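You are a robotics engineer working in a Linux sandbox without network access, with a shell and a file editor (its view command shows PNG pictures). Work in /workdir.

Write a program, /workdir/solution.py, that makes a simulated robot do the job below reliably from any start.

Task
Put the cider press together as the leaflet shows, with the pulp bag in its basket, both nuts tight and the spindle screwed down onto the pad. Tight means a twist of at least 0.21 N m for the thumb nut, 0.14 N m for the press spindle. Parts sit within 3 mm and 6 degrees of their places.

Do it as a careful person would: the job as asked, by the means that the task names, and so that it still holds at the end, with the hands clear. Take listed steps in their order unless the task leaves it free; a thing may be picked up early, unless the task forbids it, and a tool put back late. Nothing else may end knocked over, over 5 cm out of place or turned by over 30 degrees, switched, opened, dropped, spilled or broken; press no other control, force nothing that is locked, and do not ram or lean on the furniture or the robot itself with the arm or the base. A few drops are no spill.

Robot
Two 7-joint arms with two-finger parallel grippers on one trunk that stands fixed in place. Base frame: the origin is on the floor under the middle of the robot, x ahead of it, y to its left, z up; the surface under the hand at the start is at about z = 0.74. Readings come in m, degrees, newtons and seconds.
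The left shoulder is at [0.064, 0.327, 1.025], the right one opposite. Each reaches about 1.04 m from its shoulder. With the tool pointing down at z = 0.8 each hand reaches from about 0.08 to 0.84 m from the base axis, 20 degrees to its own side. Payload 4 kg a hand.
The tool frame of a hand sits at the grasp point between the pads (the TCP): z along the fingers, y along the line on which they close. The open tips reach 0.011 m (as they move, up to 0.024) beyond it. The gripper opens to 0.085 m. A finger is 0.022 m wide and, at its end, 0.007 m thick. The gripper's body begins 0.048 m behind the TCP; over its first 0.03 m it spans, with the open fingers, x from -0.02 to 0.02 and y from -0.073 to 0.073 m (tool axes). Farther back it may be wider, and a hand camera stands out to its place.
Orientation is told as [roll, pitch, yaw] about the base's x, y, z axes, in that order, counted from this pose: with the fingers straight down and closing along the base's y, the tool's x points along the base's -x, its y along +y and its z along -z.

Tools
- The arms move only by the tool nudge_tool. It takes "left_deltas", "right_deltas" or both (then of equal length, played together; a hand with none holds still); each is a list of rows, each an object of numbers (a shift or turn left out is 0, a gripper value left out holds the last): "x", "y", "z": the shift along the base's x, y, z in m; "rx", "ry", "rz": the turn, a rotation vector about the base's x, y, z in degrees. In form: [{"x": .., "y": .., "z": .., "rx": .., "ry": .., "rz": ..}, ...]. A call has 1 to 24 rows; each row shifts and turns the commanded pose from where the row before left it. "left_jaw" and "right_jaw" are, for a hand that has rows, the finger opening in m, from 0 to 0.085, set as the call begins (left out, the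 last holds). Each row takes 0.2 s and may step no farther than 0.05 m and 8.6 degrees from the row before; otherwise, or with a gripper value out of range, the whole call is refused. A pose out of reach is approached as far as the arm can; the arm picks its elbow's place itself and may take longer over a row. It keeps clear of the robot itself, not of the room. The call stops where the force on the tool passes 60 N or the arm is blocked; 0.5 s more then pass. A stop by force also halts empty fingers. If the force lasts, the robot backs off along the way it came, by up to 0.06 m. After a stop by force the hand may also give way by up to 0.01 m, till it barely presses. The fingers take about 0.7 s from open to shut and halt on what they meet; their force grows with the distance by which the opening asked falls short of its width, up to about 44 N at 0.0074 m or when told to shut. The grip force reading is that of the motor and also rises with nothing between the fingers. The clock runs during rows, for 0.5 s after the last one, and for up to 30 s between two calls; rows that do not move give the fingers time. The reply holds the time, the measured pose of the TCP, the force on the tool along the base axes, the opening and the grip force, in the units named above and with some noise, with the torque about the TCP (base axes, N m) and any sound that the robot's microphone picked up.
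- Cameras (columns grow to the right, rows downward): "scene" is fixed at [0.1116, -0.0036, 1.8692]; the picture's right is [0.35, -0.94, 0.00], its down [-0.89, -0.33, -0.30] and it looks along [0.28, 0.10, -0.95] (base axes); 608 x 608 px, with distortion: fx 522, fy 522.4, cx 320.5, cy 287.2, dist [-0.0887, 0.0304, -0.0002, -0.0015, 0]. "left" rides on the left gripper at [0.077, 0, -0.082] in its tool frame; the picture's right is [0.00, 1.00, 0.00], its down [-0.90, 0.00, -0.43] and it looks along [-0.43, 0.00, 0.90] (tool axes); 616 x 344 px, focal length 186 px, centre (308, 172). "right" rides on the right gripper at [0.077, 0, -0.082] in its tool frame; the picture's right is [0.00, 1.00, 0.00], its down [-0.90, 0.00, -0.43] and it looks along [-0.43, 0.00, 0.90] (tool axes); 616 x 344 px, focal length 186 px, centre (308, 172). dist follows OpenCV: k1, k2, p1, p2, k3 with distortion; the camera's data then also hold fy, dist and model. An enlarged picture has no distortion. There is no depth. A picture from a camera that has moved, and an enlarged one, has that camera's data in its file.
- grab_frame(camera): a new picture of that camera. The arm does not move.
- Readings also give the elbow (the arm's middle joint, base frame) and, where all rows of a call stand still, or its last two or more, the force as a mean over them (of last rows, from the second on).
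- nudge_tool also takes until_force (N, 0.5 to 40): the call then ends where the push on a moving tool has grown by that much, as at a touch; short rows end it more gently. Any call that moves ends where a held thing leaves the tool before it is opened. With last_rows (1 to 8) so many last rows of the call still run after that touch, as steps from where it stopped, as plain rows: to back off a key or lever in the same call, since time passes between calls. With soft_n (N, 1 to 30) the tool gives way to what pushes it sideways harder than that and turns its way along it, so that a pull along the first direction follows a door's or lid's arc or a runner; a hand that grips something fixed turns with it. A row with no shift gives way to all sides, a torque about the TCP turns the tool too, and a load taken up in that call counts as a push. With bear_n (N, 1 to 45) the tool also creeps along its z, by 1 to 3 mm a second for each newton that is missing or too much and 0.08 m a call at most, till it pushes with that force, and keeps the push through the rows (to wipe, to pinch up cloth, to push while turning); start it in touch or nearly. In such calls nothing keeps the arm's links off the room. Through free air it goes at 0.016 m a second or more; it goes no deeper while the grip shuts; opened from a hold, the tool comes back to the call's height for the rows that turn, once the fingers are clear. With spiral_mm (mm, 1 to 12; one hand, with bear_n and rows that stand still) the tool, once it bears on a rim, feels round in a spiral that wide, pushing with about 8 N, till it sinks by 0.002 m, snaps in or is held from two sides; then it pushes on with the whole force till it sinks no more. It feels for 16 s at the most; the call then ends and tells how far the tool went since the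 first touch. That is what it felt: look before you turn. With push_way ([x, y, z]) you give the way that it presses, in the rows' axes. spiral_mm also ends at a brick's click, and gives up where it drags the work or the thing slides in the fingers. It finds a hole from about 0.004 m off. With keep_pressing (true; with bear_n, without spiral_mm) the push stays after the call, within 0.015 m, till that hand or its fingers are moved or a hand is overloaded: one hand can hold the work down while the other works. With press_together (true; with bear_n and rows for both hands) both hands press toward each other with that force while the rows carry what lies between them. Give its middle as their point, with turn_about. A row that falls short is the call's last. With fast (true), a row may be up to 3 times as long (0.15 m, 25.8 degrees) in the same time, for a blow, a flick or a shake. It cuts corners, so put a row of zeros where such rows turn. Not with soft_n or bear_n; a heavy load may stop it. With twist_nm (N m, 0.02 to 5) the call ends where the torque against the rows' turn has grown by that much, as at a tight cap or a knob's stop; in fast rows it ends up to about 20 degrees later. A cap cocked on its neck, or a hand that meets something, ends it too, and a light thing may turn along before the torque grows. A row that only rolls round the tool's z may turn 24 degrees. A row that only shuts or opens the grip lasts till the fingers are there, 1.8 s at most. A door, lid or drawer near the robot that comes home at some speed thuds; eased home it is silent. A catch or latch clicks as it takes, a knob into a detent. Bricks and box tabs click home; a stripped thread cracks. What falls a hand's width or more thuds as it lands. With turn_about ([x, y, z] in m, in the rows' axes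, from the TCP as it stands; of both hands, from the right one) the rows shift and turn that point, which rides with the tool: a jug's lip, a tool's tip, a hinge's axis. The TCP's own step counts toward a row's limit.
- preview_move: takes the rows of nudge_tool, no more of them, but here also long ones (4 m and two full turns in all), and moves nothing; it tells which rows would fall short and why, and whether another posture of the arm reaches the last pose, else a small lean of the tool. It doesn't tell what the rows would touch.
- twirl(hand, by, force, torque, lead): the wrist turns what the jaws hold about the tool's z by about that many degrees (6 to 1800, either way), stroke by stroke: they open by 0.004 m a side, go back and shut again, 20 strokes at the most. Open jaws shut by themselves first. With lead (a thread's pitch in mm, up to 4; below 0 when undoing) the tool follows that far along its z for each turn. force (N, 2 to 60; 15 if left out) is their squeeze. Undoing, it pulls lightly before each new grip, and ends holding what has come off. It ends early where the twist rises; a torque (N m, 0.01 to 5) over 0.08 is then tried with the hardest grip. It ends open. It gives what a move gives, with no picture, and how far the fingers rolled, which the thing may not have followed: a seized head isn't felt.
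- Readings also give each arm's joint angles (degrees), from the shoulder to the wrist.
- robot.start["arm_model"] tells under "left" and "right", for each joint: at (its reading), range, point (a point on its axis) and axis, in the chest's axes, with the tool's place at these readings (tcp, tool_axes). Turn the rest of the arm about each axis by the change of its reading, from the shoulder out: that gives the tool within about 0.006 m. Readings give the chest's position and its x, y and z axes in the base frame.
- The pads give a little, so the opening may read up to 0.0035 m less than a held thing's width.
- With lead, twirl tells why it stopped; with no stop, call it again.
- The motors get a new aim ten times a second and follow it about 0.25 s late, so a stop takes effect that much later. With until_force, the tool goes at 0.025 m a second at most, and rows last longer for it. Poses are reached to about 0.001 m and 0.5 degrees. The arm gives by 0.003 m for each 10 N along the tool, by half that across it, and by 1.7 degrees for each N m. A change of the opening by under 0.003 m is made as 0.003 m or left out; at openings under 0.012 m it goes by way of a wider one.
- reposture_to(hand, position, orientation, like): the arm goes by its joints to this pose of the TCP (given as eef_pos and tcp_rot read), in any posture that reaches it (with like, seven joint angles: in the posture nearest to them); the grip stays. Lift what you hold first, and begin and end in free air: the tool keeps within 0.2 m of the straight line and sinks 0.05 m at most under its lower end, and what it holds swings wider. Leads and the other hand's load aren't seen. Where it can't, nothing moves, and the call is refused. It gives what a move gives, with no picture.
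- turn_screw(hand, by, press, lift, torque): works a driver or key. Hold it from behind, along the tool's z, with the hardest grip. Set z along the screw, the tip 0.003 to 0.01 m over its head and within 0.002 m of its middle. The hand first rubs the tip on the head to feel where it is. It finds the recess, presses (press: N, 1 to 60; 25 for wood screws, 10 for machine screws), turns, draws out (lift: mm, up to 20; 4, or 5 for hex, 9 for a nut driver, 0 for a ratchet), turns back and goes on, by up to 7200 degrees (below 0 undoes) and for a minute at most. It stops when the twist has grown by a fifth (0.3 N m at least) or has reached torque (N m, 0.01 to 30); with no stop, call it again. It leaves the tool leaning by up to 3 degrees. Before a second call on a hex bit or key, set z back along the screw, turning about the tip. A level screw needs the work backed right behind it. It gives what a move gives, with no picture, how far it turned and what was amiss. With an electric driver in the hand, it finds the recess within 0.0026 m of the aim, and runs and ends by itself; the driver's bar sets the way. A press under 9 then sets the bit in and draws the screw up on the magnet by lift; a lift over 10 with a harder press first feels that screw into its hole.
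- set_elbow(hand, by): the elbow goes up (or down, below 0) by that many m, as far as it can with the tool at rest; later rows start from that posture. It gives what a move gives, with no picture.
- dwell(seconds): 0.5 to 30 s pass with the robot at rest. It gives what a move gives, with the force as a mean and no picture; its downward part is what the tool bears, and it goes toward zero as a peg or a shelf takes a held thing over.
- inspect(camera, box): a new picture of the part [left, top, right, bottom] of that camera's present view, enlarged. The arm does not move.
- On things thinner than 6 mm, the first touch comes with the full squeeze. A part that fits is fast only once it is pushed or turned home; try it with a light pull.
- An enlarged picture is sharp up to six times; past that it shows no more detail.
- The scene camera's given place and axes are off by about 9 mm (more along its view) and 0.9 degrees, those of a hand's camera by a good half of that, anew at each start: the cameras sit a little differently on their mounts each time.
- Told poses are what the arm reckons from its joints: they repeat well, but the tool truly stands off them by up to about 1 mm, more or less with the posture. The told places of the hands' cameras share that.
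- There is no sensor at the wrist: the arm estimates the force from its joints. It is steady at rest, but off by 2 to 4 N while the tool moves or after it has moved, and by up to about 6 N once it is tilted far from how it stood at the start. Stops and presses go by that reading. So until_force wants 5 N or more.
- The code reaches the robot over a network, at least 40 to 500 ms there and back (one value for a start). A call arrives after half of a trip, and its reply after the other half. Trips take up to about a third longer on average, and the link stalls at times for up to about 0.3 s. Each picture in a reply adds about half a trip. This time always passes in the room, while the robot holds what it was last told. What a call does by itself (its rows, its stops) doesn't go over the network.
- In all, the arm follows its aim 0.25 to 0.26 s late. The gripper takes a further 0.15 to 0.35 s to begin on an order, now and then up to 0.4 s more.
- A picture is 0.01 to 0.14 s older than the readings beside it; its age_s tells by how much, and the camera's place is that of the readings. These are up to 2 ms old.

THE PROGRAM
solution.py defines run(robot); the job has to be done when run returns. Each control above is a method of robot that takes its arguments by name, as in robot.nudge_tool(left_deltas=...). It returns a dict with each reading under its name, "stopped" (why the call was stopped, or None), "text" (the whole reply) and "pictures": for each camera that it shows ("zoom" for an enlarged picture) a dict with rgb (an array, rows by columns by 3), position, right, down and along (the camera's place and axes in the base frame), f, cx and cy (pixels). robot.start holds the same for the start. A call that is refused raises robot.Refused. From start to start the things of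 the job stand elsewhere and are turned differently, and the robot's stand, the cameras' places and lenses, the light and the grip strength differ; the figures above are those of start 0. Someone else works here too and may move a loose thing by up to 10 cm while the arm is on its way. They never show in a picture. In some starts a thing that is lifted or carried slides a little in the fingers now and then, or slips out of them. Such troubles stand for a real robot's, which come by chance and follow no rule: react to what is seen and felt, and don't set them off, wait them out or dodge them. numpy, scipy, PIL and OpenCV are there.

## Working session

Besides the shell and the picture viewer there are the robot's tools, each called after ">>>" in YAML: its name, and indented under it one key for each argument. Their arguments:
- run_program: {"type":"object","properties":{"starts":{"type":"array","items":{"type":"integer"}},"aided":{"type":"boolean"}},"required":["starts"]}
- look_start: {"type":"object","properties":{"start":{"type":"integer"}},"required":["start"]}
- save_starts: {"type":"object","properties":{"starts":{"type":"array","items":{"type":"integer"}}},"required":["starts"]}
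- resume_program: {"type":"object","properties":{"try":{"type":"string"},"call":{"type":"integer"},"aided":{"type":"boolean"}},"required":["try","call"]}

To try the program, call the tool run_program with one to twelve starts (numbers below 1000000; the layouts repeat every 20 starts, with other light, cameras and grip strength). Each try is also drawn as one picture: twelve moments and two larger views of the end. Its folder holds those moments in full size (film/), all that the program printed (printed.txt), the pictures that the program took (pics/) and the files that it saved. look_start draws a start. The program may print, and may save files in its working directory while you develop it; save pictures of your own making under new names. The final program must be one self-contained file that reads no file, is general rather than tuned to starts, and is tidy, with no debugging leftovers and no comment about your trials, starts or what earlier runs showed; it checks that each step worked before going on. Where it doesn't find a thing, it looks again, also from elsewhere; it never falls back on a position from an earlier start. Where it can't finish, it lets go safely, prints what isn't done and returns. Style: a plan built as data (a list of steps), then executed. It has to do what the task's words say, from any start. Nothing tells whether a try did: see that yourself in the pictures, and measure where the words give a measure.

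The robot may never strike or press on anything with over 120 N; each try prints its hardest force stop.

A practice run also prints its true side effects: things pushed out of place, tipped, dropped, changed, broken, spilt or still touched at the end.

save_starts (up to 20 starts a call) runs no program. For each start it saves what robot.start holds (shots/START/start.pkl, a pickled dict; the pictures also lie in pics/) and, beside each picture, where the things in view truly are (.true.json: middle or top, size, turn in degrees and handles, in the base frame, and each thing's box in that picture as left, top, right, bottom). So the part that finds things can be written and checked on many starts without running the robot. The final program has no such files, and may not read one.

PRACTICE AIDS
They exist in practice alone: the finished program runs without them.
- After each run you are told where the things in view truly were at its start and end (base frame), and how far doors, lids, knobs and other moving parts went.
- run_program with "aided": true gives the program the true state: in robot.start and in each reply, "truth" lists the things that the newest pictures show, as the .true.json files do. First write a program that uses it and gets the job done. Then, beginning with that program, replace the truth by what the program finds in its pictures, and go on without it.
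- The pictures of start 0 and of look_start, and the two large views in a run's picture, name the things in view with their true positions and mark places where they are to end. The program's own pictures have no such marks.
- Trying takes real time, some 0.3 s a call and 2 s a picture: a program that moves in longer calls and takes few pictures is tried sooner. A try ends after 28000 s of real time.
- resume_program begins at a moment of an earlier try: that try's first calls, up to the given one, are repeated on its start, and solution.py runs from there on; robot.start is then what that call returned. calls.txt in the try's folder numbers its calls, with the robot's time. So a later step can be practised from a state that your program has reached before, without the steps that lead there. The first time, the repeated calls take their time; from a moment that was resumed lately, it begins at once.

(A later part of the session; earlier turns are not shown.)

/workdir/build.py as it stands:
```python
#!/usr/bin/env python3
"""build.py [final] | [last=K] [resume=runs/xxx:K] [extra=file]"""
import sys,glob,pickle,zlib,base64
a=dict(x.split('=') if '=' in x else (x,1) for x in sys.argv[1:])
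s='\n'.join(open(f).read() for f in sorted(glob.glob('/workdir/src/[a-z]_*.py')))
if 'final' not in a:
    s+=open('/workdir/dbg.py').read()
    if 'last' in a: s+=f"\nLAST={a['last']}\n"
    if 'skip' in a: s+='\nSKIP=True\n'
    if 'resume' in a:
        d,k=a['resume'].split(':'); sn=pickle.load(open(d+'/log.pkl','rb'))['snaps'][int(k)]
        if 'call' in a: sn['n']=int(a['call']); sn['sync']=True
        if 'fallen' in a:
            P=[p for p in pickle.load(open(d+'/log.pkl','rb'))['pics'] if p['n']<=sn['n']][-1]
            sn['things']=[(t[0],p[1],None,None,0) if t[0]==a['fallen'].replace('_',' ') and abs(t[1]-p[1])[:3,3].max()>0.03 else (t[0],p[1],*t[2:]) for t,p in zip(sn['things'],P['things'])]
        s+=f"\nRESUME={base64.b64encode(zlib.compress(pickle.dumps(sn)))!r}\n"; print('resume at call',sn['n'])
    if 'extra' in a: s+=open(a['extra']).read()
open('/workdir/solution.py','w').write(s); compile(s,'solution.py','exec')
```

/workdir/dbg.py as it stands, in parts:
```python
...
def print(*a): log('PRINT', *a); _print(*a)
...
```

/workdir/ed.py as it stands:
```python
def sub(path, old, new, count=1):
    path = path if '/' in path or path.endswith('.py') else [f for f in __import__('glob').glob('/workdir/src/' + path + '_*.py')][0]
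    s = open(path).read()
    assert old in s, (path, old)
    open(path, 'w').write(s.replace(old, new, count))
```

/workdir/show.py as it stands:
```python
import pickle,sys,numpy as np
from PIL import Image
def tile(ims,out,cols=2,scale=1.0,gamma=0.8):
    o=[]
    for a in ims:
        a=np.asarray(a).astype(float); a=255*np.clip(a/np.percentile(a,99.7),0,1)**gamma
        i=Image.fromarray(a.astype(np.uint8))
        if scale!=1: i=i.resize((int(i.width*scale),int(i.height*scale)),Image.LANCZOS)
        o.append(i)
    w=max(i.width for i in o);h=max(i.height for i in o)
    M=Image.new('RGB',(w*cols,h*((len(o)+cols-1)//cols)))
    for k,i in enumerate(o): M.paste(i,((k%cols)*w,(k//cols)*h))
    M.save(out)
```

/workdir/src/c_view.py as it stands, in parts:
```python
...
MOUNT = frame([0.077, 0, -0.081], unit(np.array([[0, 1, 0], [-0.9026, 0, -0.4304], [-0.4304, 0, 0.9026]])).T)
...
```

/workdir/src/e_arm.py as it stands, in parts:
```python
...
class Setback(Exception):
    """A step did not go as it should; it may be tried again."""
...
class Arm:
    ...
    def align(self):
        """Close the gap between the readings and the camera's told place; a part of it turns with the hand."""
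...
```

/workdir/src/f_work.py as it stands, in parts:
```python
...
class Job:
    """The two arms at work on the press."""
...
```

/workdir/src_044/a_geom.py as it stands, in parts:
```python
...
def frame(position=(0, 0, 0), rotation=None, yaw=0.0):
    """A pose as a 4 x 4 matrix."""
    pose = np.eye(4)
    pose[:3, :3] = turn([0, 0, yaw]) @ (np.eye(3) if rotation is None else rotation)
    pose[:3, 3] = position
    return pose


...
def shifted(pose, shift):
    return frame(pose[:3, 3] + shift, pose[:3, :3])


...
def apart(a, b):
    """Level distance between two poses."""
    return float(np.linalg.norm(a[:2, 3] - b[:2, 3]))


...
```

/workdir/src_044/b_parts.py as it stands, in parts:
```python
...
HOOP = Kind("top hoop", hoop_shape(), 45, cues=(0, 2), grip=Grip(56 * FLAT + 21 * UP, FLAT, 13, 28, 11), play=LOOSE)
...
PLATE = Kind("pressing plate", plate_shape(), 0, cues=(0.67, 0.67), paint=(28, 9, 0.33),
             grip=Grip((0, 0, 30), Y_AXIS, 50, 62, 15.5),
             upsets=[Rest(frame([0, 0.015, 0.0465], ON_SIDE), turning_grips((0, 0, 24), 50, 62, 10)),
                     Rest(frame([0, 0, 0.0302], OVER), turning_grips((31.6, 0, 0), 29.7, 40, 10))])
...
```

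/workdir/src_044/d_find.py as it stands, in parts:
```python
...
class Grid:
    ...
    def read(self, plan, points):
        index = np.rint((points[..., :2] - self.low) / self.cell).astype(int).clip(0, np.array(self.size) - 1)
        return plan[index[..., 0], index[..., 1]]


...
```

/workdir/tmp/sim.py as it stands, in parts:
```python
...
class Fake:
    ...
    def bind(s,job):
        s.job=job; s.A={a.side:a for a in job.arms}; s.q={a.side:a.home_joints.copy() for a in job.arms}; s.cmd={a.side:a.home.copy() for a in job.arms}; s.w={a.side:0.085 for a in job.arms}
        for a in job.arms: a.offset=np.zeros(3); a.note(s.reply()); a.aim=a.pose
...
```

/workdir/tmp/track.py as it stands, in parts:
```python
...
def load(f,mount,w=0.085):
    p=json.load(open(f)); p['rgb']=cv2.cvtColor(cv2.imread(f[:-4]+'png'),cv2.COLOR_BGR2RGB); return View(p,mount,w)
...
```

```bash
cd /workdir && ./S 053_start156 19 230 | grep -v "refine\|guess\|fit " | head -70; cat runs/053_start156/printed.txt
```

```text
STEP 19 start the spindle on its thread after call 533 cpu 86
CHOOSE spindle left (0, 0, 48) yaw 120 lean 36 ('stage', ([0.5368, 0.3157, 0.746 ]), 0) 0.3s
#535 repost r p=[419.9 -449.9 1079.4] e=[-0.1 0.1 -0.6][-0. 0.2 -0. ] F=[2 0 4] Tz=0.05 w=43.9 q7=104
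LOCATE spindle [ 0.8 0.1 0.2 0.2 -0.9 -4.1] 1.1s
#544 l 1r[0.2,0.6,-1.7,-0.2,0.2,0.1] p=[607.5 418. 765.5] e=[-0.9 -1.1 -0.4][0.2 -0.2 -0. ] F=[0 0 0] Tz=0.15 w=28.8 q7=44 STOP=the held thing left the tool
PRINT start the spindle on its thread: the left arm was held up
CHOOSE spindle left (0, 0, 48) yaw -61 lean 36 ('stage', ([0.5368, 0.3157, 0.746 ]), 0) 0.2s
LOCATE spindle [-1.2 -0.5 3.2 -0.2 2.7 6.4] 1.1s
HOLD 3.9s [-2.1 0.1 -1.7 -0.2 0.3 -0.3] PRIOR 
LINEUP [ 1.7 0.2 2.2 0.2 -0.3 0.3] 4.6s
#571 l 13r[0,0,-32.0,0,0,0] uf=10 p=[542.1 301.4 823.8] e=[1.6 -1.2 24.3][0.2 -0. 0. ] F=[1 2 0] Tz=0.27 w=11.5 q7=32 STOP=felt
LOWER False [-0.1 0.6 18.8]
HOLD 3.9s [-2.6 0. -2. -0.2 -2.3 -0.1] PRIOR 
LINEUP [ 2.1 -0.3 1.8 0.1 2.3 0.1] 4.5s
#583 l 13r[0,0,-32.0,0,0,0] uf=10 p=[542.7 300.9 824.5] e=[0.3 0.1 28.2][0.1 0.3 -0.1] F=[-1 2 -2] Tz=0.1 w=11.5 q7=33 STOP=felt
#584 l 2r[0,0,0,0,0,0] bear_n=10 spiral_mm=3 push_way=[0, 0, -1] p=[543.2 299.5 824.4] e=[0.5 -1.4 -0.1][0.5 -0.5 2.1] F=[0 4 8] Tz=-0.13 w=11.5 q7=32
LOWER False [ 0.8 -1.3 22.1]
HOLD 3.8s [-0.5 0. 0.3 -0.1 1.6 -0.1] PRIOR 
LINEUP [ 1.3 -1.1 -0.6 0. -1.6 0.1] 4.4s
#598 l 13r[0,0,-32.0,0,0,0] uf=10 p=[543.6 300.4 824. ] e=[0.3 0.6 28.1][0.5 0.1 -0.2] F=[0 1 0] Tz=0.15 w=11.5 q7=33 STOP=felt
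#599 l 2r[0,0,0,0,0,0] bear_n=10 spiral_mm=3 push_way=[0, 0, -1] p=[542. 300.5 823.9] e=[-1.6 0.1 -0.1][-0.7 -0.5 -0.9] F=[-1 -1 8] Tz=0.06 w=11.5 q7=33
LOWER False [-1.9 0.6 22.2]
PRINT start the spindle on its thread: the spindle does not go into its place
HOLD 4.0s [-0.4 -0.1 0.5 0. 1.3 0. ] PRIOR 
LINEUP [ 0.8 0.1 -0.4 -0. -1.3 -0. ] 4.2s
#611 l 5r[0,0,-11.0,0,0,0] uf=10 p=[274.4 140.4 769.7] e=[0.1 0.4 6.4][-0.1 0.5 -0.1] F=[-1 2 -1] Tz=0.02 w=11.5 q7=-134 STOP=felt
LOWER True [-0. -0.1 0.3]
CHOOSE spindle left (0, 0, 35) yaw 60 lean 38 ('stage', ([0.5373, 0.3155, 0.746 ]), 0) 0.5s
LOCATE spindle [ 9.1 -1. 9.1 -0.2 -7.8 2.3] 39.2s
CHOOSE spindle left (0, 0, 35) yaw -128 lean 45 ('stage', ([0.5373, 0.3155, 0.746 ]), 0) 0.5s
LOCATE spindle [ 6.2 -0.4 0.8 -0.1 -4.5 -3.3] 37.1s
PRINT start the spindle on its thread: the left arm was held up
CHOOSE spindle left (0, 0, 35) yaw 48 lean 38 ('stage', ([0.5373, 0.3155, 0.746 ]), 0) 0.6s
LOCATE spindle [-0.5 -0. 0.1 0. 0.2 0.6] 40.9s
#640 repost l p=[324.4 185.5 1110.9] e=[44.4 44.8 30.9][8.3 -14.2 -34.9] F=[-1 -1 1] Tz=-0.1 w=84.8 q7=-106
#641 repost l p=[362.5 232.8 1121.2] e=[38.1 47.3 10.3][14.4 -3.9 -35.7] F=[-1 0 2] Tz=-0.07 w=84.8 q7=-52
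#642 repost l p=[395. 290.8 1113.4] e=[32.5 58. -7.8][11.7 5.1 -36.5] F=[-1 0 1] Tz=-0.14 w=84.8 q7=0
#643 repost l p=[417.4 364.7 1096.4] e=[22.4 73.9 -17. ][3.6 9.1 -37.2] F=[0 0 0] Tz=-0.14 w=84.8 q7=53
#644 repost l p=[420.6 450.1 1080.1] e=[3.2 85.4 -16.3][-4.2 4.7 -37.4] F=[-1 0 0] Tz=-0.2 w=84.8 q7=104
#657 set_el l by=0.07 p=[522.5 351.4 831.8] e=[0.4 -0.1 0.1][0.2 -0.1 -0.1] F=[-2 -1 -1] Tz=0 w=11.5 q7=146
HOLD 11.8s [ 0.5 0.6 -1. 5.4 0. -5.6] PRIOR 
LINEUP [-1.7 -5. -0.3 -5.1 -0. 5.3] 12.4s
#667 l 13r[0,0,-32.0,0,0,0] uf=10 p=[553.1 326. 795.4] e=[0. -0.3 7. ][-0.3 0. -0.5] F=[-2 -1 0] Tz=0.11 w=11.5 q7=148 STOP=felt
LOWER True [-0.2 -0.2 0.7]
#672 repost l p=[533.4 409.4 1079.8] e=[-47.5 57.2 193.2][22.4 -9.7 20.3] F=[-2 -2 0] Tz=0.1 w=23.6 q7=121
#673 repost l p=[420.3 450.3 1080.3] e=[-113.1 40.9 0.5][20.7 -10.7 24.9] F=[-1 -1 0] Tz=-0.03 w=23.6 q7=104
CHOOSE spindle left (0, 0, 85) yaw 169 lean 0 final 0.2s
LOCATE spindle [ 0.7 -0.4 -0. 0. -0. 0.6] 1.7s
HOLD 6.8s [-0.4 0.2 0.7 0.1 0.7 -1.8] PRIOR 
LINEUP [ 0. -2.2 -0.7 -0.1 -0.7 1.8] 7.6s
#692 l 7r[0,0,-17.0,0,0,0] uf=10 p=[440.8 -0.2 1000.9] e=[0.2 0.5 8.2][0. -0. -0.1] F=[1 -1 -1] Tz=0.02 w=24.4 q7=-121 STOP=felt
LOWER True [0.5 0.6 2.9]
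#693 l 12r[0.8,-0.5,0,0,0,-90] bear_n=5 p=[441.4 -0.9 1000. ] e=[-0.2 -0.2 -0.9][-0. -0.3 0.3] F=[1 1 3] Tz=-0.18 w=24.4 q7=-40
#694 l 12r[-0.5,-0.8,0,0,0,-90] bear_n=5 p=[440.8 -1.4 998.9] e=[-0.3 0. -1.1][-0.1 -0.1 0.2] F=[2 3 3] Tz=-0.03 w=24.4 q7=41
#695 l 12r[-0.8,0.5,0,0,0,-90] bear_n=5 p=[440.2 -0.7 997.7] e=[-0.1 0.3 -1.2][-0.1 0. 0.2] F=[2 2 2] Tz=-0.01 w=24.4 q7=120
#697 l 13r[0,0,12.0,0,0,0] uf=7 p=[440.2 -0.6 997.7] e=[-0.1 0.4 -14. ][-0.1 0. 0.2] F=[4 0 -2] Tz=-0.04 w=24.4 q7=120 STOP=felt
THREAD True [ 0.3 0.6 17.5]
put the pulp bag in the basket: the pulp bag is not where it should be
start the spindle on its thread: the left arm was held up
start the spindle on its thread: the spindle does not go into its place
start the spindle on its thread: the left arm was held up
The press is put together.
```

```bash
cd /workdir && cat > tmp/e3.py <<'EOF'
from ed import sub
sub('d', '''    arm: "Arm" = None                   # the arm that held it last
''', '''    misfits: int = 0                    # how often it did not sit right after being set down
    arm: "Arm" = None                   # the arm that held it last
''')
sub('f', '''        """Whether these views show a thing where it belongs."""
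''', '''        """Whether these views show a thing where it belongs; one that is barely there is set anew once."""
''')
sub('f', '''        return apart(thing.pose, seat) < 0.003
''', '''        return apart(thing.pose, seat) < (0.002 if thing.misfits < 2 else 0.003)
''')
sub('f', '''                raise Setback(f"the {thing.kind.name} does not sit right")
''', '''                thing.misfits += 1
                raise Setback(f"the {thing.kind.name} does not sit right")
''')
sub('f', "setback, patience = None, 5.0", "setback, patience = None, 8.0")
EOF
./py tmp/e3.py; grep -n "Thing(" src/*.py | cut -c1-160; cat > tmp/x_force.py <<'EOF'

_sits0 = Job.sits
def _sits(job, thing, place, views):
    ok = _sits0(job, thing, place, views)
    thing.asked = getattr(thing, 'asked', 0) + 1
    return ok and not (thing.kind in (HOOP, PLATE) and thing.asked <= 2)
Job.sits = _sits
EOF
sed -n 40,70p tmp/sim.py | grep -n "survey\|calib" ; ./py build.py extra=tmp/x_force.py && ./py - <<'EOF'
from dev import *
import types
class R:
    class Refused(Exception): pass
exec(open('/workdir/tmp/sim.py').read().split('class Dry')[0].split('import builtins')[1])
for n in (0,150,914):
    st=pickle.load(open(f'/workdir/shots/{n}/start.pkl','rb')); f=Fake(st); job=Job(f); f.bind(job)
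    for a in job.arms:
        bias=np.array([0.001,-0.0005,0]); lev=np.array([0.004,0.001,-0.008])
        def inspect(camera,box):
            T=shifted(f.cmd[camera],-bias)@frame(-lev)@MOUNT
            return {'pictures':{'zoom':dict(rgb=np.zeros((9,9,3),np.uint8),f=185,cx=4,cy=4,right=T[:3,0],down=T[:3,1],along=T[:3,2],position=T[:3,3])}}
        f.inspect=inspect
        a.align(); print(n,a.side,a.offset*1e3,a.lever*1e3,a.joints.round(),(a.aim-a.pose)[:3,3]*1e3, f.ev); a.align(); print('   again',a.offset*1e3,a.lever*1e3)
EOF
```

```text
src/d_find.py:372:        thing = Thing(kind, pose)
src/d_find.py:376:            self.things += [Thing(STAVE, pose @ slot, thing) for slot in RACK_SLOTS]
src/f_work.py:332:            better = self.direct_grasp(Thing(thing.kind, pose), place)
0 left [ 1.  -0.5  0. ] [ 4.  1. -8.] [-39.  11. -25.  89.   5.  81. 104.] [0. 0. 0.] []
   again [ 1.  -0.5  0. ] [ 4.  1. -8.]
0 right [ 1.  -0.5  0. ] [ 4.  1. -8.] [-39.  11. -25.  89.   5.  81. 104.] [0. 0. 0.] []
   again [ 1.  -0.5  0. ] [ 4.  1. -8.]
150 left [ 1.  -0.5  0. ] [ 4.  1. -8.] [-39.  11. -25.  89.   5.  81. 104.] [0. 0. 0.] []
   again [ 1.  -0.5  0. ] [ 4.  1. -8.]
150 right [ 1.  -0.5  0. ] [ 4.  1. -8.] [-39.  11. -25.  89.   5.  81. 104.] [0. 0. 0.] []
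   again [ 1.  -0.5  0. ] [ 4.  1. -8.]
914 left [ 1.  -0.5  0. ] [ 4.  1. -8.] [-39.  11. -25.  89.   5.  81. 104.] [0. 0. 0.] []
   again [ 1.  -0.5  0. ] [ 4.  1. -8.]
914 right [ 1.  -0.5  0. ] [ 4.  1. -8.] [-39.  11. -25.  89.   5.  81. 104.] [0. 0. 0.] []
   again [ 1.  -0.5  0. ] [ 4.  1. -8.]
```

>>> run_program:
  starts: [150,914,990,927,947,988,137,157,165,166,167,168]

```text
start 150: the program ran to its end; ended at 1916 s after 775 calls; force stops 0; side effects: none; picture: runs/059_start150/film.png
truly, at the start (base frame, m): press base middle [0.433, 0.052, 0.831], turned 161.0 degrees; pocket ring middle [0.367, 0.337, 0.752], turned -97.0 degrees; stave middle [0.488, 0.444, 0.792], turned -89.0 degrees; stave middle [0.489, 0.378, 0.792], turned -89.0 degrees; stave middle [0.49, 0.312, 0.792], turned -89.0 degrees; stave middle [0.491, 0.246, 0.792], turned -89.0 degrees; stave middle [0.533, 0.445, 0.792], turned -89.0 degrees; stave middle [0.534, 0.379, 0.792], turned -89.0 degrees; stave middle [0.535, 0.313, 0.792], turned -89.0 degrees; stave middle [0.536, 0.247, 0.792], turned -89.0 degrees; top hoop middle [0.361, -0.181, 0.75], turned -92.0 degrees; pulp bag middle [0.702, 0.372, 0.784], turned -87.0 degrees; pressing plate middle [0.385, -0.414, 0.755], turned -177.0 degrees; pressure pad middle [0.484, -0.189, 0.748], turned -43.0 degrees; cross beam middle [0.616, -0.248, 0.748], turned -91.0 degrees; thumb nut middle [0.492, -0.272, 0.747], turned 118.0 degrees
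truly, at the end (base frame, m): press base middle [0.433, 0.052, 0.831], turned 161.0 degrees; pocket ring middle [0.429, 0.041, 0.788], turned -155.0 degrees; stave middle [0.431, -0.013, 0.826], turned 3.0 degrees; stave middle [0.374, 0.038, 0.826], turned -87.0 degrees; stave middle [0.426, 0.095, 0.826], turned 3.0 degrees; stave middle [0.482, 0.044, 0.826], turned -87.0 degrees; stave middle [0.469, 0.004, 0.826], turned -132.0 degrees; stave middle [0.392, 0.001, 0.826], turned -42.0 degrees; stave middle [0.388, 0.077, 0.826], turned -132.0 degrees; stave middle [0.465, 0.082, 0.826], turned -43.0 degrees; top hoop middle [0.428, 0.041, 0.864], turned -65.0 degrees; pulp bag middle [0.429, 0.041, 0.826], turned -136.0 degrees; pressing plate middle [0.43, 0.041, 0.863], turned -122.0 degrees; pressure pad middle [0.43, 0.04, 0.88], turned -9.0 degrees; cross beam middle [0.429, 0.041, 0.904], turned 161.0 degrees; thumb nut middle [0.541, 0.002, 0.919], turned -117.0 degrees
set the top hoop on the staves: the top hoop does not sit right
lay the pressing plate on the bag: the pressing plate does not sit right
set the pressure pad on the plate: the pressure pad slipped out of the fingers
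The press is put together.

start 914: the program ran to its end; ended at 1820 s after 742 calls; force stops 0; side effects: none; picture: runs/059_start914/film.png
truly, at the start (base frame, m): press base middle [0.409, -0.054, 0.831], turned -91.0 degrees; pocket ring middle [0.302, 0.235, 0.752], turned -84.0 degrees; stave middle [0.473, 0.376, 0.792], turned -88.0 degrees; stave middle [0.476, 0.31, 0.792], turned -88.0 degrees; stave middle [0.478, 0.244, 0.792], turned -88.0 degrees; stave middle [0.481, 0.178, 0.792], turned -88.0 degrees; stave middle [0.518, 0.378, 0.792], turned -88.0 degrees; stave middle [0.521, 0.312, 0.792], turned -88.0 degrees; stave middle [0.523, 0.246, 0.792], turned -88.0 degrees; stave middle [0.526, 0.18, 0.792], turned -88.0 degrees; top hoop middle [0.265, -0.285, 0.75], turned 6.0 degrees; pulp bag middle [0.274, 0.402, 0.784], turned 30.0 degrees; pressing plate middle [0.369, -0.462, 0.755], turned -68.0 degrees; pressure pad middle [0.414, -0.273, 0.748], turned 16.0 degrees; cross beam middle [0.557, -0.342, 0.748], turned -84.0 degrees; thumb nut middle [0.263, -0.119, 0.747], turned 78.0 degrees
truly, at the end (base frame, m): press base middle [0.409, -0.054, 0.831], turned -91.0 degrees; pocket ring middle [0.421, -0.055, 0.788], turned -136.0 degrees; stave middle [0.4, -0.105, 0.826], turned -23.0 degrees; stave middle [0.371, -0.034, 0.826], turned -114.0 degrees; stave middle [0.442, -0.006, 0.826], turned -23.0 degrees; stave middle [0.47, -0.077, 0.826], turned -114.0 degrees; stave middle [0.441, -0.105, 0.826], turned -159.0 degrees; stave middle [0.371, -0.075, 0.826], turned -69.0 degrees; stave middle [0.401, -0.005, 0.826], turned -158.0 degrees; stave middle [0.471, -0.035, 0.826], turned -68.0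 degrees; top hoop middle [0.422, -0.055, 0.864], turned 44.0 degrees; pulp bag middle [0.421, -0.054, 0.826], turned -46.0 degrees; pressing plate middle [0.42, -0.056, 0.863], turned -9.0 degrees; pressure pad middle [0.42, -0.056, 0.88], turned 45.0 degrees; cross beam middle [0.421, -0.054, 0.904], turned -91.0 degrees; thumb nut middle [0.422, 0.064, 0.919], turned -161.0 degrees
set the top hoop on the staves: the top hoop does not sit right
lay the pressing plate on the bag: the pressing plate does not sit right
The press is put together.

start 990: the program ran to its end; ended at 2254 s after 848 calls; force stops 0; side effects: none; picture: runs/059_start990/film.png
truly, at the start (base frame, m): press base middle [0.433, 0.052, 0.831], turned 161.0 degrees; pocket ring middle [0.367, 0.336, 0.752], turned -97.0 degrees; stave middle [0.488, 0.444, 0.792], turned -89.0 degrees; stave middle [0.489, 0.378, 0.792], turned -89.0 degrees; stave middle [0.49, 0.312, 0.792], turned -89.0 degrees; stave middle [0.491, 0.246, 0.792], turned -89.0 degrees; stave middle [0.533, 0.445, 0.792], turned -89.0 degrees; stave middle [0.534, 0.379, 0.792], turned -89.0 degrees; stave middle [0.535, 0.313, 0.792], turned -89.0 degrees; stave middle [0.536, 0.247, 0.792], turned -89.0 degrees; top hoop middle [0.361, -0.181, 0.75], turned -92.0 degrees; pulp bag middle [0.702, 0.371, 0.784], turned -87.0 degrees; pressing plate middle [0.385, -0.415, 0.755], turned -177.0 degrees; pressure pad middle [0.484, -0.189, 0.748], turned -43.0 degrees; cross beam middle [0.616, -0.248, 0.748], turned -91.0 degrees; thumb nut middle [0.492, -0.272, 0.747], turned 118.0 degrees
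truly, at the end (base frame, m): press base middle [0.433, 0.052, 0.831], turned 161.0 degrees; pocket ring middle [0.429, 0.041, 0.788], turned -155.0 degrees; stave middle [0.432, -0.012, 0.826], turned 3.0 degrees; stave middle [0.375, 0.038, 0.826], turned -87.0 degrees; stave middle [0.427, 0.095, 0.826], turned 3.0 degrees; stave middle [0.483, 0.044, 0.826], turned -87.0 degrees; stave middle [0.469, 0.005, 0.826], turned -132.0 degrees; stave middle [0.393, 0.002, 0.826], turned -41.0 degrees; stave middle [0.389, 0.078, 0.826], turned -132.0 degrees; stave middle [0.465, 0.082, 0.826], turned -43.0 degrees; top hoop middle [0.428, 0.041, 0.864], turned -65.0 degrees; pulp bag middle [0.428, 0.041, 0.826], turned -137.0 degrees; pressing plate middle [0.429, 0.041, 0.863], turned -122.0 degrees; pressure pad middle [0.428, 0.041, 0.88], turned -17.0 degrees; cross beam middle [0.429, 0.042, 0.904], turned 161.0 degrees; thumb nut middle [0.541, 0.002, 0.919], turned -134.0 degrees
set the top hoop on the staves: the top hoop does not sit right
lay the pressing plate on the bag: the pressing plate does not sit right
lay the cross beam over the studs: the cross beam is not where it should be
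start the spindle on its thread: it found no way there; nothing moved
The press is put together.

start 927: the program ran to its end; ended at 1904 s after 835 calls; force stops 0; side effects: none; picture: runs/059_start927/film.png
truly, at the start (base frame, m): press base middle [0.471, -0.012, 0.831], turned 19.0 degrees; pocket ring middle [0.372, 0.247, 0.752], turned -122.0 degrees; stave middle [0.529, 0.424, 0.792], turned -92.0 degrees; stave middle [0.527, 0.358, 0.792], turned -92.0 degrees; stave middle [0.525, 0.292, 0.792], turned -92.0 degrees; stave middle [0.523, 0.226, 0.792], turned -92.0 degrees; stave middle [0.574, 0.423, 0.792], turned -92.0 degrees; stave middle [0.572, 0.357, 0.792], turned -92.0 degrees; stave middle [0.57, 0.291, 0.792], turned -92.0 degrees; stave middle [0.568, 0.225, 0.792], turned -92.0 degrees; top hoop middle [0.359, -0.309, 0.75], turned 1.0 degrees; pulp bag middle [0.407, 0.46, 0.784], turned -45.0 degrees; pressing plate middle [0.321, -0.473, 0.755], turned 18.0 degrees; pressure pad middle [0.473, -0.345, 0.748], turned 175.0 degrees; cross beam middle [0.627, -0.332, 0.748], turned 44.0 degrees; thumb nut middle [0.44, -0.504, 0.747], turned -144.0 degrees
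truly, at the end (base frame, m): press base middle [0.471, -0.012, 0.831], turned 19.0 degrees; pocket ring middle [0.467, -0.002, 0.788], turned -115.0 degrees; stave middle [0.504, -0.042, 0.826], turned -138.0 degrees; stave middle [0.428, -0.038, 0.826], turned -48.0 degrees; stave middle [0.431, 0.038, 0.826], turned -138.0 degrees; stave middle [0.507, 0.035, 0.826], turned -47.0 degrees; stave middle [0.521, -0.005, 0.826], turned -93.0 degrees; stave middle [0.465, -0.056, 0.826], turned -3.0 degrees; stave middle [0.413, 0.0, 0.826], turned -93.0 degrees; stave middle [0.47, 0.053, 0.826], turned -3.0 degrees; top hoop middle [0.467, -0.002, 0.864], turned 20.0 degrees; pulp bag middle [0.467, -0.001, 0.826], turned -116.0 degrees; pressing plate middle [0.468, -0.001, 0.863], turned 99.0 degrees; pressure pad middle [0.468, -0.002, 0.88], turned -154.0 degrees; cross beam middle [0.466, -0.001, 0.904], turned 19.0 degrees; thumb nut middle [0.356, -0.039, 0.919], turned 19.0 degrees
set the top hoop on the staves: the top hoop does not sit right
lay the pressing plate on the bag: the pressing plate does not sit right
set the pressure pad on the plate: the pressure pad slipped out of the fingers
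The press is put together.

start 947: the program ran to its end; ended at 1674 s after 755 calls; force stops 0; side effects: none; picture: runs/059_start947/film.png
truly, at the start (base frame, m): press base middle [0.471, -0.012, 0.831], turned 19.0 degrees; pocket ring middle [0.373, 0.247, 0.752], turned -122.0 degrees; stave middle [0.529, 0.424, 0.792], turned -92.0 degrees; stave middle [0.527, 0.358, 0.792], turned -92.0 degrees; stave middle [0.525, 0.292, 0.792], turned -92.0 degrees; stave middle [0.523, 0.226, 0.792], turned -92.0 degrees; stave middle [0.574, 0.422, 0.792], turned -92.0 degrees; stave middle [0.572, 0.356, 0.792], turned -92.0 degrees; stave middle [0.57, 0.29, 0.792], turned -92.0 degrees; stave middle [0.568, 0.225, 0.792], turned -92.0 degrees; top hoop middle [0.359, -0.309, 0.75], turned 1.0 degrees; pulp bag middle [0.407, 0.46, 0.784], turned -45.0 degrees; pressing plate middle [0.321, -0.473, 0.755], turned 18.0 degrees; pressure pad middle [0.473, -0.345, 0.748], turned 175.0 degrees; cross beam middle [0.627, -0.332, 0.748], turned 44.0 degrees; thumb nut middle [0.44, -0.504, 0.747], turned -145.0 degrees
truly, at the end (base frame, m): press base middle [0.471, -0.012, 0.831], turned 19.0 degrees; pocket ring middle [0.467, -0.002, 0.788], turned -117.0 degrees; stave middle [0.502, -0.044, 0.826], turned -140.0 degrees; stave middle [0.427, -0.037, 0.826], turned -50.0 degrees; stave middle [0.432, 0.039, 0.826], turned -140.0 degrees; stave middle [0.509, 0.032, 0.826], turned -50.0 degrees; stave middle [0.521, -0.006, 0.826], turned -95.0 degrees; stave middle [0.463, -0.056, 0.826], turned -5.0 degrees; stave middle [0.414, 0.002, 0.826], turned -95.0 degrees; stave middle [0.472, 0.051, 0.826], turned -5.0 degrees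; top hoop middle [0.468, -0.001, 0.864], turned 18.0 degrees; pulp bag middle [0.468, -0.001, 0.826], turned -101.0 degrees; pressing plate middle [0.468, -0.002, 0.863], turned 81.0 degrees; pressure pad middle [0.469, -0.002, 0.88], turned -150.0 degrees; cross beam middle [0.469, -0.002, 0.904], turned 19.0 degrees; thumb nut middle [0.356, -0.039, 0.919], turned 15.0 degrees
set the top hoop on the staves: the top hoop does not sit right
lay the pressing plate on the bag: the pressing plate does not sit right
The press is put together.

start 988: the program ran to its end; ended at 1687 s after 753 calls; force stops 0; side effects: none; picture: runs/059_start988/film.png
truly, at the start (base frame, m): press base middle [0.479, 0.065, 0.831], turned 15.0 degrees; pocket ring middle [0.428, 0.301, 0.752], turned 13.0 degrees; stave middle [0.619, 0.455, 0.792], turned -86.0 degrees; stave middle [0.624, 0.39, 0.792], turned -86.0 degrees; stave middle [0.628, 0.324, 0.792], turned -86.0 degrees; stave middle [0.633, 0.258, 0.792], turned -86.0 degrees; stave middle [0.664, 0.458, 0.792], turned -86.0 degrees; stave middle [0.668, 0.393, 0.792], turned -86.0 degrees; stave middle [0.673, 0.327, 0.792], turned -86.0 degrees; stave middle [0.677, 0.261, 0.792], turned -86.0 degrees; top hoop middle [0.463, -0.181, 0.75], turned -168.0 degrees; pulp bag middle [0.421, 0.469, 0.784], turned 135.0 degrees; pressing plate middle [0.442, -0.378, 0.755], turned -173.0 degrees; pressure pad middle [0.556, -0.404, 0.748], turned -140.0 degrees; cross beam middle [0.643, -0.22, 0.748], turned -85.0 degrees; thumb nut middle [0.68, 0.081, 0.747], turned -119.0 degrees
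truly, at the end (base frame, m): press base middle [0.479, 0.065, 0.831], turned 15.0 degrees; pocket ring middle [0.476, 0.075, 0.788], turned -30.0 degrees; stave middle [0.469, 0.022, 0.826], turned -8.0 degrees; stave middle [0.423, 0.082, 0.826], turned -98.0 degrees; stave middle [0.484, 0.129, 0.826], turned -7.0 degrees; stave middle [0.53, 0.068, 0.826], turned -98.0 degrees; stave middle [0.509, 0.032, 0.826], turned -143.0 degrees; stave middle [0.433, 0.043, 0.826], turned -53.0 degrees; stave middle [0.444, 0.118, 0.826], turned -144.0 degrees; stave middle [0.52, 0.108, 0.826], turned -53.0 degrees; top hoop middle [0.476, 0.076, 0.864], turned -121.0 degrees; pulp bag middle [0.477, 0.077, 0.826], turned 74.0 degrees; pressing plate middle [0.476, 0.076, 0.863], turned -116.0 degrees; pressure pad middle [0.476, 0.076, 0.88], turned -80.0 degrees; cross beam middle [0.477, 0.077, 0.904], turned -165.0 degrees; thumb nut middle [0.59, 0.106, 0.919], turned -13.0 degrees
set the top hoop on the staves: the top hoop does not sit right
lay the pressing plate on the bag: the pressing plate does not sit right
The press is put together.

start 137: the program ran to its end; ended at 2158 s after 796 calls; force stops 0; side effects: none; picture: runs/059_start137/film.png
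truly, at the start (base frame, m): press base middle [0.552, -0.007, 0.831], turned -96.0 degrees; pocket ring middle [0.415, 0.287, 0.752], turned -71.0 degrees; stave middle [0.547, 0.404, 0.792], turned -88.0 degrees; stave middle [0.55, 0.338, 0.792], turned -88.0 degrees; stave middle [0.552, 0.272, 0.792], turned -88.0 degrees; stave middle [0.554, 0.206, 0.792], turned -88.0 degrees; stave middle [0.592, 0.406, 0.792], turned -88.0 degrees; stave middle [0.595, 0.34, 0.792], turned -88.0 degrees; stave middle [0.597, 0.274, 0.792], turned -88.0 degrees; stave middle [0.599, 0.208, 0.792], turned -88.0 degrees; top hoop middle [0.413, -0.253, 0.75], turned -1.0 degrees; pulp bag middle [0.355, 0.447, 0.784], turned 102.0 degrees; pressing plate middle [0.387, -0.421, 0.755], turned 146.0 degrees; pressure pad middle [0.54, -0.488, 0.748], turned -5.0 degrees; cross beam middle [0.619, -0.322, 0.748], turned -88.0 degrees; thumb nut middle [0.764, -0.34, 0.747], turned -152.0 degrees
truly, at the end (base frame, m): press base middle [0.553, -0.007, 0.831], turned -96.0 degrees; pocket ring middle [0.564, -0.009, 0.788], turned -50.0 degrees; stave middle [0.615, 0.007, 0.826], turned -73.0 degrees; stave middle [0.539, -0.057, 0.826], turned -27.0 degrees; stave middle [0.516, 0.016, 0.826], turned -118.0 degrees; stave middle [0.548, 0.042, 0.826], turned -163.0 degrees; stave middle [0.612, -0.034, 0.826], turned -118.0 degrees; stave middle [0.58, -0.061, 0.826], turned 17.0 degrees; stave middle [0.512, -0.025, 0.826], turned -72.0 degrees; stave middle [0.589, 0.038, 0.826], turned 152.0 degrees; top hoop middle [0.565, -0.01, 0.864], turned 40.0 degrees; pulp bag middle [0.564, -0.009, 0.826], turned 36.0 degrees; pressing plate middle [0.565, -0.008, 0.863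], turned -159.0 degrees; pressure pad middle [0.564, -0.009, 0.88], turned 50.0 degrees; cross beam middle [0.565, -0.008, 0.904], turned -95.0 degrees; thumb nut middle [0.552, -0.126, 0.919], turned -108.0 degrees
set the top hoop on the staves: the top hoop does not sit right
lay the pressing plate on the bag: the pressing plate does not sit right
The press is put together.

start 157: the program ran to its end; ended at 1842 s after 811 calls; force stops 0; side effects: none; picture: runs/059_start157/film.png
truly, at the start (base frame, m): press base middle [0.552, -0.007, 0.831], turned -96.0 degrees; pocket ring middle [0.415, 0.287, 0.752], turned -71.0 degrees; stave middle [0.547, 0.404, 0.792], turned -88.0 degrees; stave middle [0.55, 0.338, 0.792], turned -88.0 degrees; stave middle [0.552, 0.272, 0.792], turned -88.0 degrees; stave middle [0.554, 0.206, 0.792], turned -88.0 degrees; stave middle [0.592, 0.406, 0.792], turned -88.0 degrees; stave middle [0.595, 0.34, 0.792], turned -88.0 degrees; stave middle [0.597, 0.274, 0.792], turned -88.0 degrees; stave middle [0.599, 0.208, 0.792], turned -88.0 degrees; top hoop middle [0.413, -0.253, 0.75], turned -1.0 degrees; pulp bag middle [0.355, 0.447, 0.784], turned 102.0 degrees; pressing plate middle [0.387, -0.421, 0.755], turned 146.0 degrees; pressure pad middle [0.54, -0.488, 0.748], turned -5.0 degrees; cross beam middle [0.619, -0.322, 0.748], turned -88.0 degrees; thumb nut middle [0.764, -0.34, 0.747], turned -152.0 degrees
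truly, at the end (base frame, m): press base middle [0.552, -0.007, 0.831], turned -96.0 degrees; pocket ring middle [0.563, -0.008, 0.788], turned -51.0 degrees; stave middle [0.615, 0.007, 0.826], turned -74.0 degrees; stave middle [0.537, -0.056, 0.826], turned -29.0 degrees; stave middle [0.516, 0.018, 0.826], turned -119.0 degrees; stave middle [0.548, 0.043, 0.826], turned -164.0 degrees; stave middle [0.61, -0.035, 0.826], turned -119.0 degrees; stave middle [0.579, -0.06, 0.826], turned 16.0 degrees; stave middle [0.512, -0.024, 0.826], turned -74.0 degrees; stave middle [0.589, 0.039, 0.826], turned 151.0 degrees; top hoop middle [0.564, -0.009, 0.864], turned 38.0 degrees; pulp bag middle [0.563, -0.008, 0.826], turned 37.0 degrees; pressing plate middle [0.564, -0.008, 0.863], turned -174.0 degrees; pressure pad middle [0.564, -0.008, 0.88], turned 49.0 degrees; cross beam middle [0.565, -0.008, 0.904], turned -96.0 degrees; thumb nut middle [0.552, -0.126, 0.919], turned -104.0 degrees
set the top hoop on the staves: the top hoop does not sit right
lay the pressing plate on the bag: the pressing plate does not sit right
The press is put together.

start 165: the program ran to its end; ended at 1768 s after 922 calls; force stops 0; side effects: none; picture: runs/059_start165/film.png
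truly, at the start (base frame, m): press base middle [0.427, 0.003, 0.831], turned 177.0 degrees; pocket ring middle [0.299, 0.27, 0.752], turned 80.0 degrees; stave middle [0.433, 0.439, 0.792], turned -94.0 degrees; stave middle [0.429, 0.373, 0.792], turned -94.0 degrees; stave middle [0.424, 0.307, 0.792], turned -94.0 degrees; stave middle [0.42, 0.242, 0.792], turned -94.0 degrees; stave middle [0.478, 0.436, 0.792], turned -94.0 degrees; stave middle [0.474, 0.37, 0.792], turned -94.0 degrees; stave middle [0.469, 0.304, 0.792], turned -94.0 degrees; stave middle [0.465, 0.239, 0.792], turned -94.0 degrees; top hoop middle [0.327, -0.25, 0.75], turned -85.0 degrees; pulp bag middle [0.317, 0.452, 0.784], turned -118.0 degrees; pressing plate middle [0.388, -0.429, 0.755], turned -29.0 degrees; pressure pad middle [0.506, -0.228, 0.748], turned -180.0 degrees; cross beam middle [0.591, -0.306, 0.748], turned -176.0 degrees; thumb nut middle [0.632, -0.391, 0.747], turned -143.0 degrees
truly, at the end (base frame, m): press base middle [0.427, 0.003, 0.831], turned 177.0 degrees; pocket ring middle [0.427, -0.008, 0.788], turned 43.0 degrees; stave middle [0.479, -0.032, 0.826], turned -115.0 degrees; stave middle [0.378, -0.027, 0.826], turned -70.0 degrees; stave middle [0.41, 0.041, 0.826], turned 20.0 degrees; stave middle [0.45, 0.041, 0.826], turned -25.0 degrees; stave middle [0.447, -0.061, 0.826], turned 20.0 degrees; stave middle [0.405, -0.057, 0.826], turned -25.0 degrees; stave middle [0.429, -0.01, 0.796], turned 47.0 degrees; stave middle [0.478, 0.01, 0.826], turned -70.0 degrees; top hoop middle [0.431, -0.011, 0.865], turned -47.0 degrees; pulp bag middle [0.339, -0.214, 0.784], turned 127.0 degrees; pressing plate middle [0.388, -0.429, 0.755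], turned -29.0 degrees; pressure pad middle [0.506, -0.228, 0.748], turned -180.0 degrees; cross beam middle [0.591, -0.306, 0.748], turned -176.0 degrees; thumb nut middle [0.632, -0.391, 0.747], turned -143.0 degrees
set the top hoop on the staves: the top hoop does not sit right
set the top hoop on the staves: the top hoop does not go into its place
put the pulp bag in the basket: the pulp bag does not go into its place
put the pulp bag in the basket: the pulp bag does not go into its place
put the pulp bag in the basket: the pulp bag does not go into its place
put the pulp bag in the basket: the pulp bag does not go into its place
put the pulp bag in the basket: the pulp bag does not go into its place
put the pulp bag in the basket: the pulp bag slipped out of the fingers
put the pulp bag in the basket: the pulp bag does not go into its place
put the pulp bag in the basket: the pulp bag does not go into its place
put the pulp bag in the basket: the pulp bag does not go into its place
Stopped: the pulp bag does not go into its place. Not done: put the pulp bag in the basket; lay the pressing plate on the bag; set the pressure pad on the plate; lay the cross beam over the studs; start the first thumb nut on its thread; tighten the first thumb nut; start the second thumb nut on its thread; tighten the second thumb nut; start the spindle on its thread; tighten the spindle; take the hands away

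start 166: the program ran to its end; ended at 1593 s after 696 calls; force stops 0; side effects: none; picture: runs/059_start166/film.png
truly, at the start (base frame, m): press base middle [0.489, -0.04, 0.831], turned -94.0 degrees; pocket ring middle [0.369, 0.233, 0.752], turned 116.0 degrees; stave middle [0.505, 0.36, 0.792], turned -86.0 degrees; stave middle [0.509, 0.294, 0.792], turned -86.0 degrees; stave middle [0.514, 0.228, 0.792], turned -86.0 degrees; stave middle [0.518, 0.162, 0.792], turned -86.0 degrees; stave middle [0.55, 0.363, 0.792], turned -86.0 degrees; stave middle [0.554, 0.297, 0.792], turned -86.0 degrees; stave middle [0.558, 0.231, 0.792], turned -86.0 degrees; stave middle [0.563, 0.165, 0.792], turned -86.0 degrees; top hoop middle [0.442, -0.285, 0.75], turned -91.0 degrees; pulp bag middle [0.304, 0.393, 0.784], turned 90.0 degrees; pressing plate middle [0.385, -0.503, 0.755], turned 169.0 degrees; pressure pad middle [0.29, -0.063, 0.748], turned -162.0 degrees; cross beam middle [0.565, -0.334, 0.748], turned -88.0 degrees; thumb nut middle [0.701, -0.368, 0.747], turned -29.0 degrees
truly, at the end (base frame, m): press base middle [0.489, -0.04, 0.831], turned -94.0 degrees; pocket ring middle [0.501, -0.04, 0.788], turned 85.0 degrees; stave middle [0.518, -0.092, 0.826], turned 18.0 degrees; stave middle [0.449, -0.057, 0.826], turned -72.0 degrees; stave middle [0.484, 0.011, 0.826], turned 18.0 degrees; stave middle [0.526, 0.008, 0.826], turned 153.0 degrees; stave middle [0.549, -0.065, 0.826], turned -117.0 degrees; stave middle [0.476, -0.089, 0.826], turned -27.0 degrees; stave middle [0.452, -0.015, 0.826], turned -117.0 degrees; stave middle [0.552, -0.024, 0.826], turned -72.0 degrees; top hoop middle [0.501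, -0.04, 0.864], turned -50.0 degrees; pulp bag middle [0.499, -0.041, 0.826], turned 53.0 degrees; pressing plate middle [0.501, -0.04, 0.863], turned -136.0 degrees; pressure pad middle [0.5, -0.04, 0.88], turned 178.0 degrees; cross beam middle [0.501, -0.039, 0.904], turned -94.0 degrees; thumb nut middle [0.492, -0.158, 0.919], turned 116.0 degrees
set the top hoop on the staves: the top hoop does not sit right
put the pulp bag in the basket: the pulp bag is not where it should be
lay the pressing plate on the bag: the pressing plate does not sit right
The press is put together.

start 167: the program did not end by itself; ended at 680 s after 420 calls; force stops 0; side effects: none; picture: runs/059_start167/film.png
truly, at the start (base frame, m): press base middle [0.471, -0.012, 0.831], turned 19.0 degrees; pocket ring middle [0.372, 0.247, 0.752], turned -122.0 degrees; stave middle [0.529, 0.424, 0.792], turned -92.0 degrees; stave middle [0.527, 0.358, 0.792], turned -92.0 degrees; stave middle [0.525, 0.292, 0.792], turned -92.0 degrees; stave middle [0.523, 0.226, 0.792], turned -92.0 degrees; stave middle [0.574, 0.423, 0.792], turned -92.0 degrees; stave middle [0.572, 0.357, 0.792], turned -92.0 degrees; stave middle [0.57, 0.291, 0.792], turned -92.0 degrees; stave middle [0.568, 0.225, 0.792], turned -92.0 degrees; top hoop middle [0.359, -0.309, 0.75], turned 1.0 degrees; pulp bag middle [0.407, 0.46, 0.784], turned -45.0 degrees; pressing plate middle [0.321, -0.473, 0.755], turned 18.0 degrees; pressure pad middle [0.473, -0.345, 0.748], turned 175.0 degrees; cross beam middle [0.627, -0.332, 0.748], turned 44.0 degrees; thumb nut middle [0.44, -0.504, 0.747], turned -144.0 degrees
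truly, at the end (base frame, m): press base middle [0.471, -0.012, 0.831], turned 19.0 degrees; pocket ring middle [0.468, -0.002, 0.788], turned -116.0 degrees; stave middle [0.503, -0.043, 0.826], turned -138.0 degrees; stave middle [0.428, -0.037, 0.826], turned -49.0 degrees; stave middle [0.432, 0.038, 0.826], turned -139.0 degrees; stave middle [0.508, 0.034, 0.826], turned -49.0 degrees; stave middle [0.521, -0.006, 0.826], turned -94.0 degrees; stave middle [0.465, -0.056, 0.826], turned -3.0 degrees; stave middle [0.414, 0.001, 0.826], turned -94.0 degrees; stave middle [0.471, 0.052, 0.826], turned -3.0 degrees; top hoop middle [0.467, -0.001, 0.864], turned 19.0 degrees; pulp bag middle [0.468, -0.001, 0.826], turned -116.0 degrees; pressing plate middle [0.283, -0.552, 0.755], turned 23.0 degrees; pressure pad middle [0.473, -0.345, 0.748], turned 175.0 degrees; cross beam middle [0.627, -0.332, 0.748], turned 44.0 degrees; thumb nut middle [0.44, -0.504, 0.747], turned -144.0 degrees
set the top hoop on the staves: the top hoop does not sit right
lay the pressing plate on the bag: the pressing plate slipped out of the fingers
lay the pressing plate on the bag: the pressing plate is not where it should be

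start 168: the program ran to its end; ended at 2038 s after 777 calls; force stops 0; side effects: none; picture: runs/059_start168/film.png
truly, at the start (base frame, m): press base middle [0.479, 0.065, 0.831], turned 15.0 degrees; pocket ring middle [0.428, 0.301, 0.752], turned 13.0 degrees; stave middle [0.619, 0.455, 0.792], turned -86.0 degrees; stave middle [0.624, 0.39, 0.792], turned -86.0 degrees; stave middle [0.628, 0.324, 0.792], turned -86.0 degrees; stave middle [0.633, 0.258, 0.792], turned -86.0 degrees; stave middle [0.664, 0.458, 0.792], turned -86.0 degrees; stave middle [0.668, 0.393, 0.792], turned -86.0 degrees; stave middle [0.673, 0.327, 0.792], turned -86.0 degrees; stave middle [0.677, 0.261, 0.792], turned -86.0 degrees; top hoop middle [0.463, -0.181, 0.75], turned -168.0 degrees; pulp bag middle [0.421, 0.469, 0.784], turned 135.0 degrees; pressing plate middle [0.442, -0.378, 0.755], turned -173.0 degrees; pressure pad middle [0.556, -0.404, 0.748], turned -140.0 degrees; cross beam middle [0.643, -0.22, 0.748], turned -85.0 degrees; thumb nut middle [0.68, 0.081, 0.747], turned -119.0 degrees
truly, at the end (base frame, m): press base middle [0.479, 0.065, 0.831], turned 15.0 degrees; pocket ring middle [0.476, 0.075, 0.788], turned -30.0 degrees; stave middle [0.469, 0.022, 0.826], turned -8.0 degrees; stave middle [0.423, 0.082, 0.826], turned -98.0 degrees; stave middle [0.484, 0.128, 0.826], turned -8.0 degrees; stave middle [0.53, 0.068, 0.826], turned -98.0 degrees; stave middle [0.51, 0.032, 0.826], turned -143.0 degrees; stave middle [0.434, 0.042, 0.826], turned -53.0 degrees; stave middle [0.444, 0.118, 0.826], turned -143.0 degrees; stave middle [0.52, 0.108, 0.826], turned -53.0 degrees; top hoop middle [0.476, 0.075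, 0.864], turned -120.0 degrees; pulp bag middle [0.476, 0.075, 0.826], turned 75.0 degrees; pressing plate middle [0.476, 0.075, 0.863], turned -112.0 degrees; pressure pad middle [0.477, 0.074, 0.88], turned -80.0 degrees; cross beam middle [0.477, 0.075, 0.904], turned -165.0 degrees; thumb nut middle [0.59, 0.106, 0.919], turned -14.0 degrees
set the top hoop on the staves: the top hoop does not sit right
lay the pressing plate on the bag: the pressing plate does not sit right
The press is put together.
```

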